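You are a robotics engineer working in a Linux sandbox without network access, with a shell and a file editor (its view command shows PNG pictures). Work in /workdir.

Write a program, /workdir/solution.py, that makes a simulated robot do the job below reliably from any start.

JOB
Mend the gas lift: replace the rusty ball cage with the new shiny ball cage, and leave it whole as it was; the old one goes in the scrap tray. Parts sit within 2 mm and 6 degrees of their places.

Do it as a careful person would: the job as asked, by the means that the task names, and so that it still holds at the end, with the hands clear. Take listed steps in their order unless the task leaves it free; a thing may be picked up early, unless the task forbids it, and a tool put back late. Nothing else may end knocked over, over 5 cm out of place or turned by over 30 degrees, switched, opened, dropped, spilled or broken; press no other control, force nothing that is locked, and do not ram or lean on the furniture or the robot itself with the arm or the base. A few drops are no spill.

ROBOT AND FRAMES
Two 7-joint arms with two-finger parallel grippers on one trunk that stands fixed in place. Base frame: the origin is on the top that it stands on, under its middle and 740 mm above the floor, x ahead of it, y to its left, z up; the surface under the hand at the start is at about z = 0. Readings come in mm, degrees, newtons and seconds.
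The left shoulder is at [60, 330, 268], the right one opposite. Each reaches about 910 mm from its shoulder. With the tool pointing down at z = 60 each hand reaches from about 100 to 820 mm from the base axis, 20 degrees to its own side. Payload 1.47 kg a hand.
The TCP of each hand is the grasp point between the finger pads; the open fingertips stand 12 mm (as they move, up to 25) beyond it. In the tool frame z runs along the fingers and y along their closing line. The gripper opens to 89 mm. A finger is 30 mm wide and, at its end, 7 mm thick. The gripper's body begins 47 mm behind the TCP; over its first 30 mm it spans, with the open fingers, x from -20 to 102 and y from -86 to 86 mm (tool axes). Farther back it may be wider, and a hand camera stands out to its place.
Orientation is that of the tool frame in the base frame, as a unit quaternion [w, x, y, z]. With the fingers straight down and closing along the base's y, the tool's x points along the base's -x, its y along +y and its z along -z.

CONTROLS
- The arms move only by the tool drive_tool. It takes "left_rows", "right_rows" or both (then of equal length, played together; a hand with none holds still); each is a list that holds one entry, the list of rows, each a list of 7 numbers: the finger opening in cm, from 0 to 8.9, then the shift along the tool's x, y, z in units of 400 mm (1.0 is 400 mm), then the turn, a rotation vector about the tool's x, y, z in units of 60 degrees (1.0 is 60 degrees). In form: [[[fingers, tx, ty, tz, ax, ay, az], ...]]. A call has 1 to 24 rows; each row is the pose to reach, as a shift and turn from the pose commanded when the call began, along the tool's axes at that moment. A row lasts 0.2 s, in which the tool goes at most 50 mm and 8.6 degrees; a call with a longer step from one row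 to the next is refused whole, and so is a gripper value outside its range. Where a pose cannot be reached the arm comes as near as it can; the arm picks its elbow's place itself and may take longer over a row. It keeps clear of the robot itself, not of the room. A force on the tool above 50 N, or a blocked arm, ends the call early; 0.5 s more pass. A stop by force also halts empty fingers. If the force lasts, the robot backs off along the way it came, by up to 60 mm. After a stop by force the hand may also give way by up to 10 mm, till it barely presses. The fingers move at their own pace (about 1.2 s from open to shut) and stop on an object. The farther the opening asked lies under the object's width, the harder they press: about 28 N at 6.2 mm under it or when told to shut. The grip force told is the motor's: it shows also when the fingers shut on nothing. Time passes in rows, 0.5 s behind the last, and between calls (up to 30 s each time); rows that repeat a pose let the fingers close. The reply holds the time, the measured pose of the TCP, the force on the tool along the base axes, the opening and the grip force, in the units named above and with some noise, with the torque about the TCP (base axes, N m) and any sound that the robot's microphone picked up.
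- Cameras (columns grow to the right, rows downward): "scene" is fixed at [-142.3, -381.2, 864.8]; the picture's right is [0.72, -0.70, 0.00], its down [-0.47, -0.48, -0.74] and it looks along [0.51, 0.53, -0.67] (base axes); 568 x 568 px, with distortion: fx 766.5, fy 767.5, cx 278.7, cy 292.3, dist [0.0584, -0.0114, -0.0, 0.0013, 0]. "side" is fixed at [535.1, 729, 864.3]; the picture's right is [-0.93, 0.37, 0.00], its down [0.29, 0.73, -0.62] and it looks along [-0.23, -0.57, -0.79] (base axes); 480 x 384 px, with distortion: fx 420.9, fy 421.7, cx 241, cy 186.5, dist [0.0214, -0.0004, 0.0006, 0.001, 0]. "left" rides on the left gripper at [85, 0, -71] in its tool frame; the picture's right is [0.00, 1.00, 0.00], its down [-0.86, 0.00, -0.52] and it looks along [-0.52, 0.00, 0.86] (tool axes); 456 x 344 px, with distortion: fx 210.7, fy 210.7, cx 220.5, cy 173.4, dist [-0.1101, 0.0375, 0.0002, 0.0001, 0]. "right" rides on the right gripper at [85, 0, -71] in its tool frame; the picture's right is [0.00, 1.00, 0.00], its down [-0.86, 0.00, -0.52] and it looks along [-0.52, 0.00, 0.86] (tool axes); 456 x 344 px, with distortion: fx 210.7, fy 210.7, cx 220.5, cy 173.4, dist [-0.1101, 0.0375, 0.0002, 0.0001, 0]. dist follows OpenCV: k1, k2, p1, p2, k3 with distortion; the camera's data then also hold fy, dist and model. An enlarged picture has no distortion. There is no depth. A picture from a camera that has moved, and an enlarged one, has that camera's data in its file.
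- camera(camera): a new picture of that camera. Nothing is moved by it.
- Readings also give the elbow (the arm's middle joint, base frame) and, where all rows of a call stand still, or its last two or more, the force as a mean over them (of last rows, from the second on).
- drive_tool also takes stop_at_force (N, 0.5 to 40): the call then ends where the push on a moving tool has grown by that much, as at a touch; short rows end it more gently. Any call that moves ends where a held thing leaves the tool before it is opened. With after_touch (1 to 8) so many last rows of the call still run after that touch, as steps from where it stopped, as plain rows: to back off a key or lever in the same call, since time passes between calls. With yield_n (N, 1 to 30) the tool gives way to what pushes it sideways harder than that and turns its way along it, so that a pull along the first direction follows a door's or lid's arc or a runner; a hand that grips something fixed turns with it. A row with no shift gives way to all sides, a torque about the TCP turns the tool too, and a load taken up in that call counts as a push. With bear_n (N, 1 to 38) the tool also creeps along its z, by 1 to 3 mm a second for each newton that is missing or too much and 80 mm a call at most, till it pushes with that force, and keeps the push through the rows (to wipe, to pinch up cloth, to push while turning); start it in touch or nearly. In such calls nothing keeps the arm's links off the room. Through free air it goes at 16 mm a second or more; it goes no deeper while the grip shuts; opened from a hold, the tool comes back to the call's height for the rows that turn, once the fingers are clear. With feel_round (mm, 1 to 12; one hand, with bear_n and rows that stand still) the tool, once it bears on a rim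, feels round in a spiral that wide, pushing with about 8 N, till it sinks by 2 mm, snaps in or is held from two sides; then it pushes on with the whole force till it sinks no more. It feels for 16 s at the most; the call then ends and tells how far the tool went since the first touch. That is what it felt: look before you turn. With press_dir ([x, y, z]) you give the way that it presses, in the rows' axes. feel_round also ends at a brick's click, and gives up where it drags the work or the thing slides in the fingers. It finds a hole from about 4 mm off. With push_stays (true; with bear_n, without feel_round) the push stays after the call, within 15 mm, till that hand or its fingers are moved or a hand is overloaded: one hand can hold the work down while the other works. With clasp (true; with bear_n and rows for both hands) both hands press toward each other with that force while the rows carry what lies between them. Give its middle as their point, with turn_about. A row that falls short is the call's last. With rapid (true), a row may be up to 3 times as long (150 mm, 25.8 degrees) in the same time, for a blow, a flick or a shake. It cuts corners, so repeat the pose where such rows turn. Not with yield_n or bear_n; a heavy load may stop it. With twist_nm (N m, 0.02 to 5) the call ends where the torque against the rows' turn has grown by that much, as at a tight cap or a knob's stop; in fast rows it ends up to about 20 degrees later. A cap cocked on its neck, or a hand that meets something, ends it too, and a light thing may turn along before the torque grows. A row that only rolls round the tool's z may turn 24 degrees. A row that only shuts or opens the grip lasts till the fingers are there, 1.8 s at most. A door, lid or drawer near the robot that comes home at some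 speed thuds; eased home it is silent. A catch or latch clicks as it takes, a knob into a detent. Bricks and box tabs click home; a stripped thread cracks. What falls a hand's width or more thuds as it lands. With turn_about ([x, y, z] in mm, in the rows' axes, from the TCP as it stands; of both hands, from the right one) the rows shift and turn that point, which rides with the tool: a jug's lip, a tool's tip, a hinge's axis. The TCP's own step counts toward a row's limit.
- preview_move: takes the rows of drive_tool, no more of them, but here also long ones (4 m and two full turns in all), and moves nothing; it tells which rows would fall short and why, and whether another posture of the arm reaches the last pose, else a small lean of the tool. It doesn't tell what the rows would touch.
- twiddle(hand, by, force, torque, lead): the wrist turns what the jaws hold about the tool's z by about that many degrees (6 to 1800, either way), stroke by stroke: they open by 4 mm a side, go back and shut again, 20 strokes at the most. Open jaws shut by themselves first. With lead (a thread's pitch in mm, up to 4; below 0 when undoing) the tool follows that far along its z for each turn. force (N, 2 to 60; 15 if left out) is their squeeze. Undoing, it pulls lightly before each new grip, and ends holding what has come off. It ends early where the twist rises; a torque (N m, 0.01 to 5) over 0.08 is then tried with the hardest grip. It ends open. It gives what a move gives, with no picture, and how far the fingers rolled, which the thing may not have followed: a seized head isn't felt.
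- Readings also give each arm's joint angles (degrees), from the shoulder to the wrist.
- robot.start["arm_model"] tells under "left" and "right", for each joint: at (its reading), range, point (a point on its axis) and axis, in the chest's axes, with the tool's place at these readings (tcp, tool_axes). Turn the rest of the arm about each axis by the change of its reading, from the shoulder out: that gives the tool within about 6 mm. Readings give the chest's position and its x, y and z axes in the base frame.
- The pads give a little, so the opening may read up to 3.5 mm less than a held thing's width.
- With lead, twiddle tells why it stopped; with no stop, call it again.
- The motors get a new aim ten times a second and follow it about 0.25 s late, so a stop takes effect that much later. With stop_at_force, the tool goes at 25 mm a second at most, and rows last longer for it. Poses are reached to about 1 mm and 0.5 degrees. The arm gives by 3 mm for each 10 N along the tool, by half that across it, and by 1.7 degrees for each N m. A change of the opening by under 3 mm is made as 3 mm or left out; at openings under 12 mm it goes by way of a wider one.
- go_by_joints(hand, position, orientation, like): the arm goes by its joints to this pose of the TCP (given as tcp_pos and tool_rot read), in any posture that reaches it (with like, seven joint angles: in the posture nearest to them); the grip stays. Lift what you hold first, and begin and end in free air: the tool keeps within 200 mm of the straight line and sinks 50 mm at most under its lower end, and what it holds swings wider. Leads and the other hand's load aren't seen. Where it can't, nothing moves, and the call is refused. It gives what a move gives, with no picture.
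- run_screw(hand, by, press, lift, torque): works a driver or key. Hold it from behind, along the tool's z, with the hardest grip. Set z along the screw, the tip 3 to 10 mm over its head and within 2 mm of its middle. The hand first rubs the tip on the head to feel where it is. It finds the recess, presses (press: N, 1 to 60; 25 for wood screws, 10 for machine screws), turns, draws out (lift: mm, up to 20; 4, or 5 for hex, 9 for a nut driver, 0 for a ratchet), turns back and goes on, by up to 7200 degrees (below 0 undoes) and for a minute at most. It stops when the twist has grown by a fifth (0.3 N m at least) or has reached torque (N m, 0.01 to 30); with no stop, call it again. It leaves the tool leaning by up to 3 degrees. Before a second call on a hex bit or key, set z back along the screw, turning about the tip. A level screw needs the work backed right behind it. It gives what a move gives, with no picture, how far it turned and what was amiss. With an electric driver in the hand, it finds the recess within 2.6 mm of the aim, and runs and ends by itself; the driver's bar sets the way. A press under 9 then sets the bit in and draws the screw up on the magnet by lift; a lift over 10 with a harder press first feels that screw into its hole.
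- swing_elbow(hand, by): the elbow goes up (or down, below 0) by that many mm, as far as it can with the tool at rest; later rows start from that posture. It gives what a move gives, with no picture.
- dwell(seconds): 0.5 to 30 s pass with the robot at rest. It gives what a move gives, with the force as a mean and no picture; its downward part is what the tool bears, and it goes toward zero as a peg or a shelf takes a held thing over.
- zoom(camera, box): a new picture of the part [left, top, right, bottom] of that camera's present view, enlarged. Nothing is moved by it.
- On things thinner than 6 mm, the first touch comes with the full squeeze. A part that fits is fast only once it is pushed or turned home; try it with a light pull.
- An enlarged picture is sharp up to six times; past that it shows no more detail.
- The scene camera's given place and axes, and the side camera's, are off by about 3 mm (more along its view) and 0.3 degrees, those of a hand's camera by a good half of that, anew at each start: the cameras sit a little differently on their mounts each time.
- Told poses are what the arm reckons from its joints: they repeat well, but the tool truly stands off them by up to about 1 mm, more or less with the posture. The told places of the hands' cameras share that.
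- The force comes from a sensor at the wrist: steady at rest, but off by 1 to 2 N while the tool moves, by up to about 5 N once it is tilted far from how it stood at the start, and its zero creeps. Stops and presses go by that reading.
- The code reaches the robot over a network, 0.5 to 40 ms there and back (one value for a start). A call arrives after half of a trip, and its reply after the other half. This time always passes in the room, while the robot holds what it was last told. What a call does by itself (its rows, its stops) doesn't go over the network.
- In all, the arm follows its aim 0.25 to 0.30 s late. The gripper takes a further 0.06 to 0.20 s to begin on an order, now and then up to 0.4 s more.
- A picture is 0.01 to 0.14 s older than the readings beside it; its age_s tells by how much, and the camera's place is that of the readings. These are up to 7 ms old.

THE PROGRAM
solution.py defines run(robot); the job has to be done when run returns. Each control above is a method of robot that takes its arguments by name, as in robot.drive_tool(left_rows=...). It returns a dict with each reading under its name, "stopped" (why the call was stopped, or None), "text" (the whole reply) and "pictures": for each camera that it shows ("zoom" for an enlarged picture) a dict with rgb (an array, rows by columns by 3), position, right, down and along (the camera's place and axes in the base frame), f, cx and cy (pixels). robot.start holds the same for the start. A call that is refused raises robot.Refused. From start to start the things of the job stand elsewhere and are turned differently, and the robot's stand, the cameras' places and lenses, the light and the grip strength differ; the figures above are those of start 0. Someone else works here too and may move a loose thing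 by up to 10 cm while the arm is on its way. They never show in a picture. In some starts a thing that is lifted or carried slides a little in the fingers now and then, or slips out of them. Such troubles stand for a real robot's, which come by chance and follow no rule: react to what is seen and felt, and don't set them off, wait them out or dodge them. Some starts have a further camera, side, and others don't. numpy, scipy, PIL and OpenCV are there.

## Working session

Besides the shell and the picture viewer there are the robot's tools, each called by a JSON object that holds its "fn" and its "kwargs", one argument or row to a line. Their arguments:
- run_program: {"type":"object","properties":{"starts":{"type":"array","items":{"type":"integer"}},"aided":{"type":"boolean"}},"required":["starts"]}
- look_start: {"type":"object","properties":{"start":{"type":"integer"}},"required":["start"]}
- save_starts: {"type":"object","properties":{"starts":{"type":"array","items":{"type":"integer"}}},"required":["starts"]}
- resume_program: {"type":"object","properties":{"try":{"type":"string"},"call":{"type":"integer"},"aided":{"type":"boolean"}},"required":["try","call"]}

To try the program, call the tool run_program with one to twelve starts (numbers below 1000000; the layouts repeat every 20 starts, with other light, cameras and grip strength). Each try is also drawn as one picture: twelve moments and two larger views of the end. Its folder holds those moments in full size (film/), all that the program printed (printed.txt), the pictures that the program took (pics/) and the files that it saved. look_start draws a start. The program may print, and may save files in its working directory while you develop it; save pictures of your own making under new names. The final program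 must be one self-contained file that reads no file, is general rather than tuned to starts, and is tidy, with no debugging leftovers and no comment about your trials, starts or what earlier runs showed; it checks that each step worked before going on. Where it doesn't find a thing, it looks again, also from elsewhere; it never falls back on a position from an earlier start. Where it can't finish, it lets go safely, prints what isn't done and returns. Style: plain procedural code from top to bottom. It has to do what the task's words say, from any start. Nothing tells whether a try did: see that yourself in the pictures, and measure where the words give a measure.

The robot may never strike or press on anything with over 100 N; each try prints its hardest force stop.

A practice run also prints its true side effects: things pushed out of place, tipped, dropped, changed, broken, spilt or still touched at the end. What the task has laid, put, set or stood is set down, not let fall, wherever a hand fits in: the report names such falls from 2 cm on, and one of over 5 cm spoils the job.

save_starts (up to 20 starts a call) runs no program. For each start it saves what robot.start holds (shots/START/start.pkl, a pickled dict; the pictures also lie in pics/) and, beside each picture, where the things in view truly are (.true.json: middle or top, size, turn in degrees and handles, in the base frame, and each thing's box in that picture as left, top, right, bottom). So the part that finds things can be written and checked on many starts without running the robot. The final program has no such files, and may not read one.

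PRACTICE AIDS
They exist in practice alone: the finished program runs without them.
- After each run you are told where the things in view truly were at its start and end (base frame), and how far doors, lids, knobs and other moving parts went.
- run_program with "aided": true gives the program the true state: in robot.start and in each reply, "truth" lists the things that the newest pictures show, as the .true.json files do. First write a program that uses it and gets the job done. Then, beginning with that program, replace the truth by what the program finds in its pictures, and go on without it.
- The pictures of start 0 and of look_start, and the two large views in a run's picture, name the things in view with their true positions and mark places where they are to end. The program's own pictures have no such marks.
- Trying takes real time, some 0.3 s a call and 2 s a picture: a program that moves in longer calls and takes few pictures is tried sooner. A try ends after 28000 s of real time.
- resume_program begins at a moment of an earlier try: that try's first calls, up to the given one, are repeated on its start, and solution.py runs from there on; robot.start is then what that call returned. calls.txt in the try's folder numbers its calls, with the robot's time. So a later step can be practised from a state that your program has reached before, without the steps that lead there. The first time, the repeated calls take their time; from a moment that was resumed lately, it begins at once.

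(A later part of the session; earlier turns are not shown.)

```bash
cd /workdir && grep -n -E "did not come free|Once more|for attempt|for _ in range|TRIES|ROUNDS" solution.py | head -40; echo; n=$(grep -n "did not come free" solution.py | head -1 | cut -d: -f1); sed -n "$((n-60)),$((n+15))p" solution.py; echo ......; sed -n '/^def run/,$p' solution.py
```

```text
191:    for _ in range(2):
200:    for _ in range(2):
777:    for _ in range(3):
982:        raise Again(f"the {part.name} did not come free")
1067:    for _ in range(4):
1129:    for _ in range(10):
1142:    for _ in range(3):
1163:    for _ in range(14):
1171:            print(f"Once more: {trouble}.")

def drag_clear(part):
    """Draw a part out of a tight place with the tips of the shut fingers."""
    body, height = body_points(part, part.place, part.axis), room_for(part, part.place, part.axis)
    top = np.r_[body.mean(0)[:2], body[:, 2].max()]
    away = top[:2] - GRID
    distance = norm(away, axis=-1)
    crowd = np.clip(height - body[:, 2].min() - 3, 0, 100) * (distance < 130) / (distance + 15) ** 4
    plan = plan_drag(top, np.r_[np.tensordot(crowd, away, 2) + 1e-6 * ((350, -50) - top[:2]), 0], height)
    if plan is None:
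        raise Failed(f"the hand cannot get at the {part.name}")
    point, rot, way = plan
    st.opening = 0
    fly(point + 35 * UP, rot)
    if lower(point[2] - 12, soft=22) and st.aim[2] < point[2] + 10:
        move(st.aim + way, step=1.5, stop_at_force=10, bear_n=4, press_dir=(-UP @ rot).tolist())
        part.place = part.place + (st.aim - point) * (1, 1, 0)
    move_z(st.aim[2] + 30)


def grip(part):
    """Shut the fingers on the part under the hand."""
    pose = grip_pose(part, part.place, part.axis, yaw_of(st.rot))
    if pose is None:
        drag_clear(part)
        raise Again(f"the {part.name} lay in a tight place")
    point, rot = pose
    depth = part.place[2] + fingertip(2 * part.radius) - point[2] if part.axis[2] > 0.9 else 2 * part.radius
    set_fingers(grip_opening(part, part.axis))
    fly(point + (depth + 6 if on_rod(point) else max(depth + 6, 32)) * UP, rot)
    if not lower(point[2]):
        trim(point, (1, 1, 0.45))
    elif tool_pose()[0][2] > point[2] + (depth - 1 if part.height < 10 else 5):
        move_z(st.aim[2] + 30)
        if part.place[2] < SOCKET_HEIGHT:
            drag_clear(part)
        raise Again(f"the fingers met something above the {part.name}")
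    elif part.height < 4:
        move_z(st.aim[2] - 1.5)
    set_fingers(0)
    if not holds(part):
        if part in (RUSTY, SHINY) and on_rod(point):
            st.cage_depth += 0.7 if st.reading["right_finger_gap"] < 2 * part.radius else -0.7
        raise Again(f"the fingers missed the {part.name}")
    tcp, rot = tool_pose()
    st.held, st.hang, st.hang_axis = part, rot.T @ (part.place - tcp), rot.T @ part.axis
    part.place = None
    part.spin -= yaw_of(rot)


def take(part):
    """Grip a part and lift it clear, alone."""
    grip(part)
    start, from_rod = st.aim[2], on_rod(st.aim)
    stuck = move_z(start + 24, step=5, stop_at_force=35 if part is CAP else 15)
    below = RUSTY if part is RACE else LOWER_RACE
    if not stuck and from_rod and part in (RACE, RUSTY) and below.place is not None and on_rod(below.place):
        stuck = fit(look(seat(below), 45), below, seat(below), 2).sharp < 0.5
    if stuck:
        move_z(start + 1, step=5)
        let_go()
        raise Again(f"the {part.name} did not come free")
    if from_rod:
        move_z(st.aim[2] + max(0, st.lift[2] + ROD_TIP + 25 + part.height - held_place()[2]), step=15)
    check_hold()


# ---------------------------------------------------------------- putting parts

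def resting_point(ground, rot):
    """Where the TCP is when the held part, or a finger beside it, meets a surface at a point."""
    middle = rot @ (st.hang - st.hang_axis * st.held.height / 2)
    return ground - np.r_[middle[:2], (carried_points() @ rot.T)[:, 2].min()]


def release_pitch(part):
    """The hand's pitch in which the part will stand when let go, or at least lie flat."""
......
def run(robot):
    st.robot, st.reading = robot, robot.start
    st.aim, st.rot = tool_pose()
    lens = robot.start["pictures"]["right"]
    st.lens = dict(lens, position=st.rot.T @ (lens["position"] - st.aim))
    st.lens.update({axis: st.rot.T @ lens[axis] for axis in ("right", "down", "along")})
    st.opening, st.held, st.heard, st.spots, st.cage_depth = 89.0, None, "", [], 3.8
    st.bias, st.balance = np.zeros(3), np.ones(3)
    st.lift, st.tray, st.far, st.fixed = None, None, 500.0, np.full(GRID.shape[:2], 270.0)
    for part in PARTS:
        part.place, part.axis, part.spin, part.fell = None, UP, 0.0, False
    for n, (_, step, *args) in enumerate(STEPS):
        try:
            attempt(step, *args)
        except (Failed, robot.Refused) as trouble:
            print(f"Stopped: {trouble}. Not done: {', '.join(words for words, *_ in STEPS[n:])}.")
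            give_up()
            return
    print("Done.")
```

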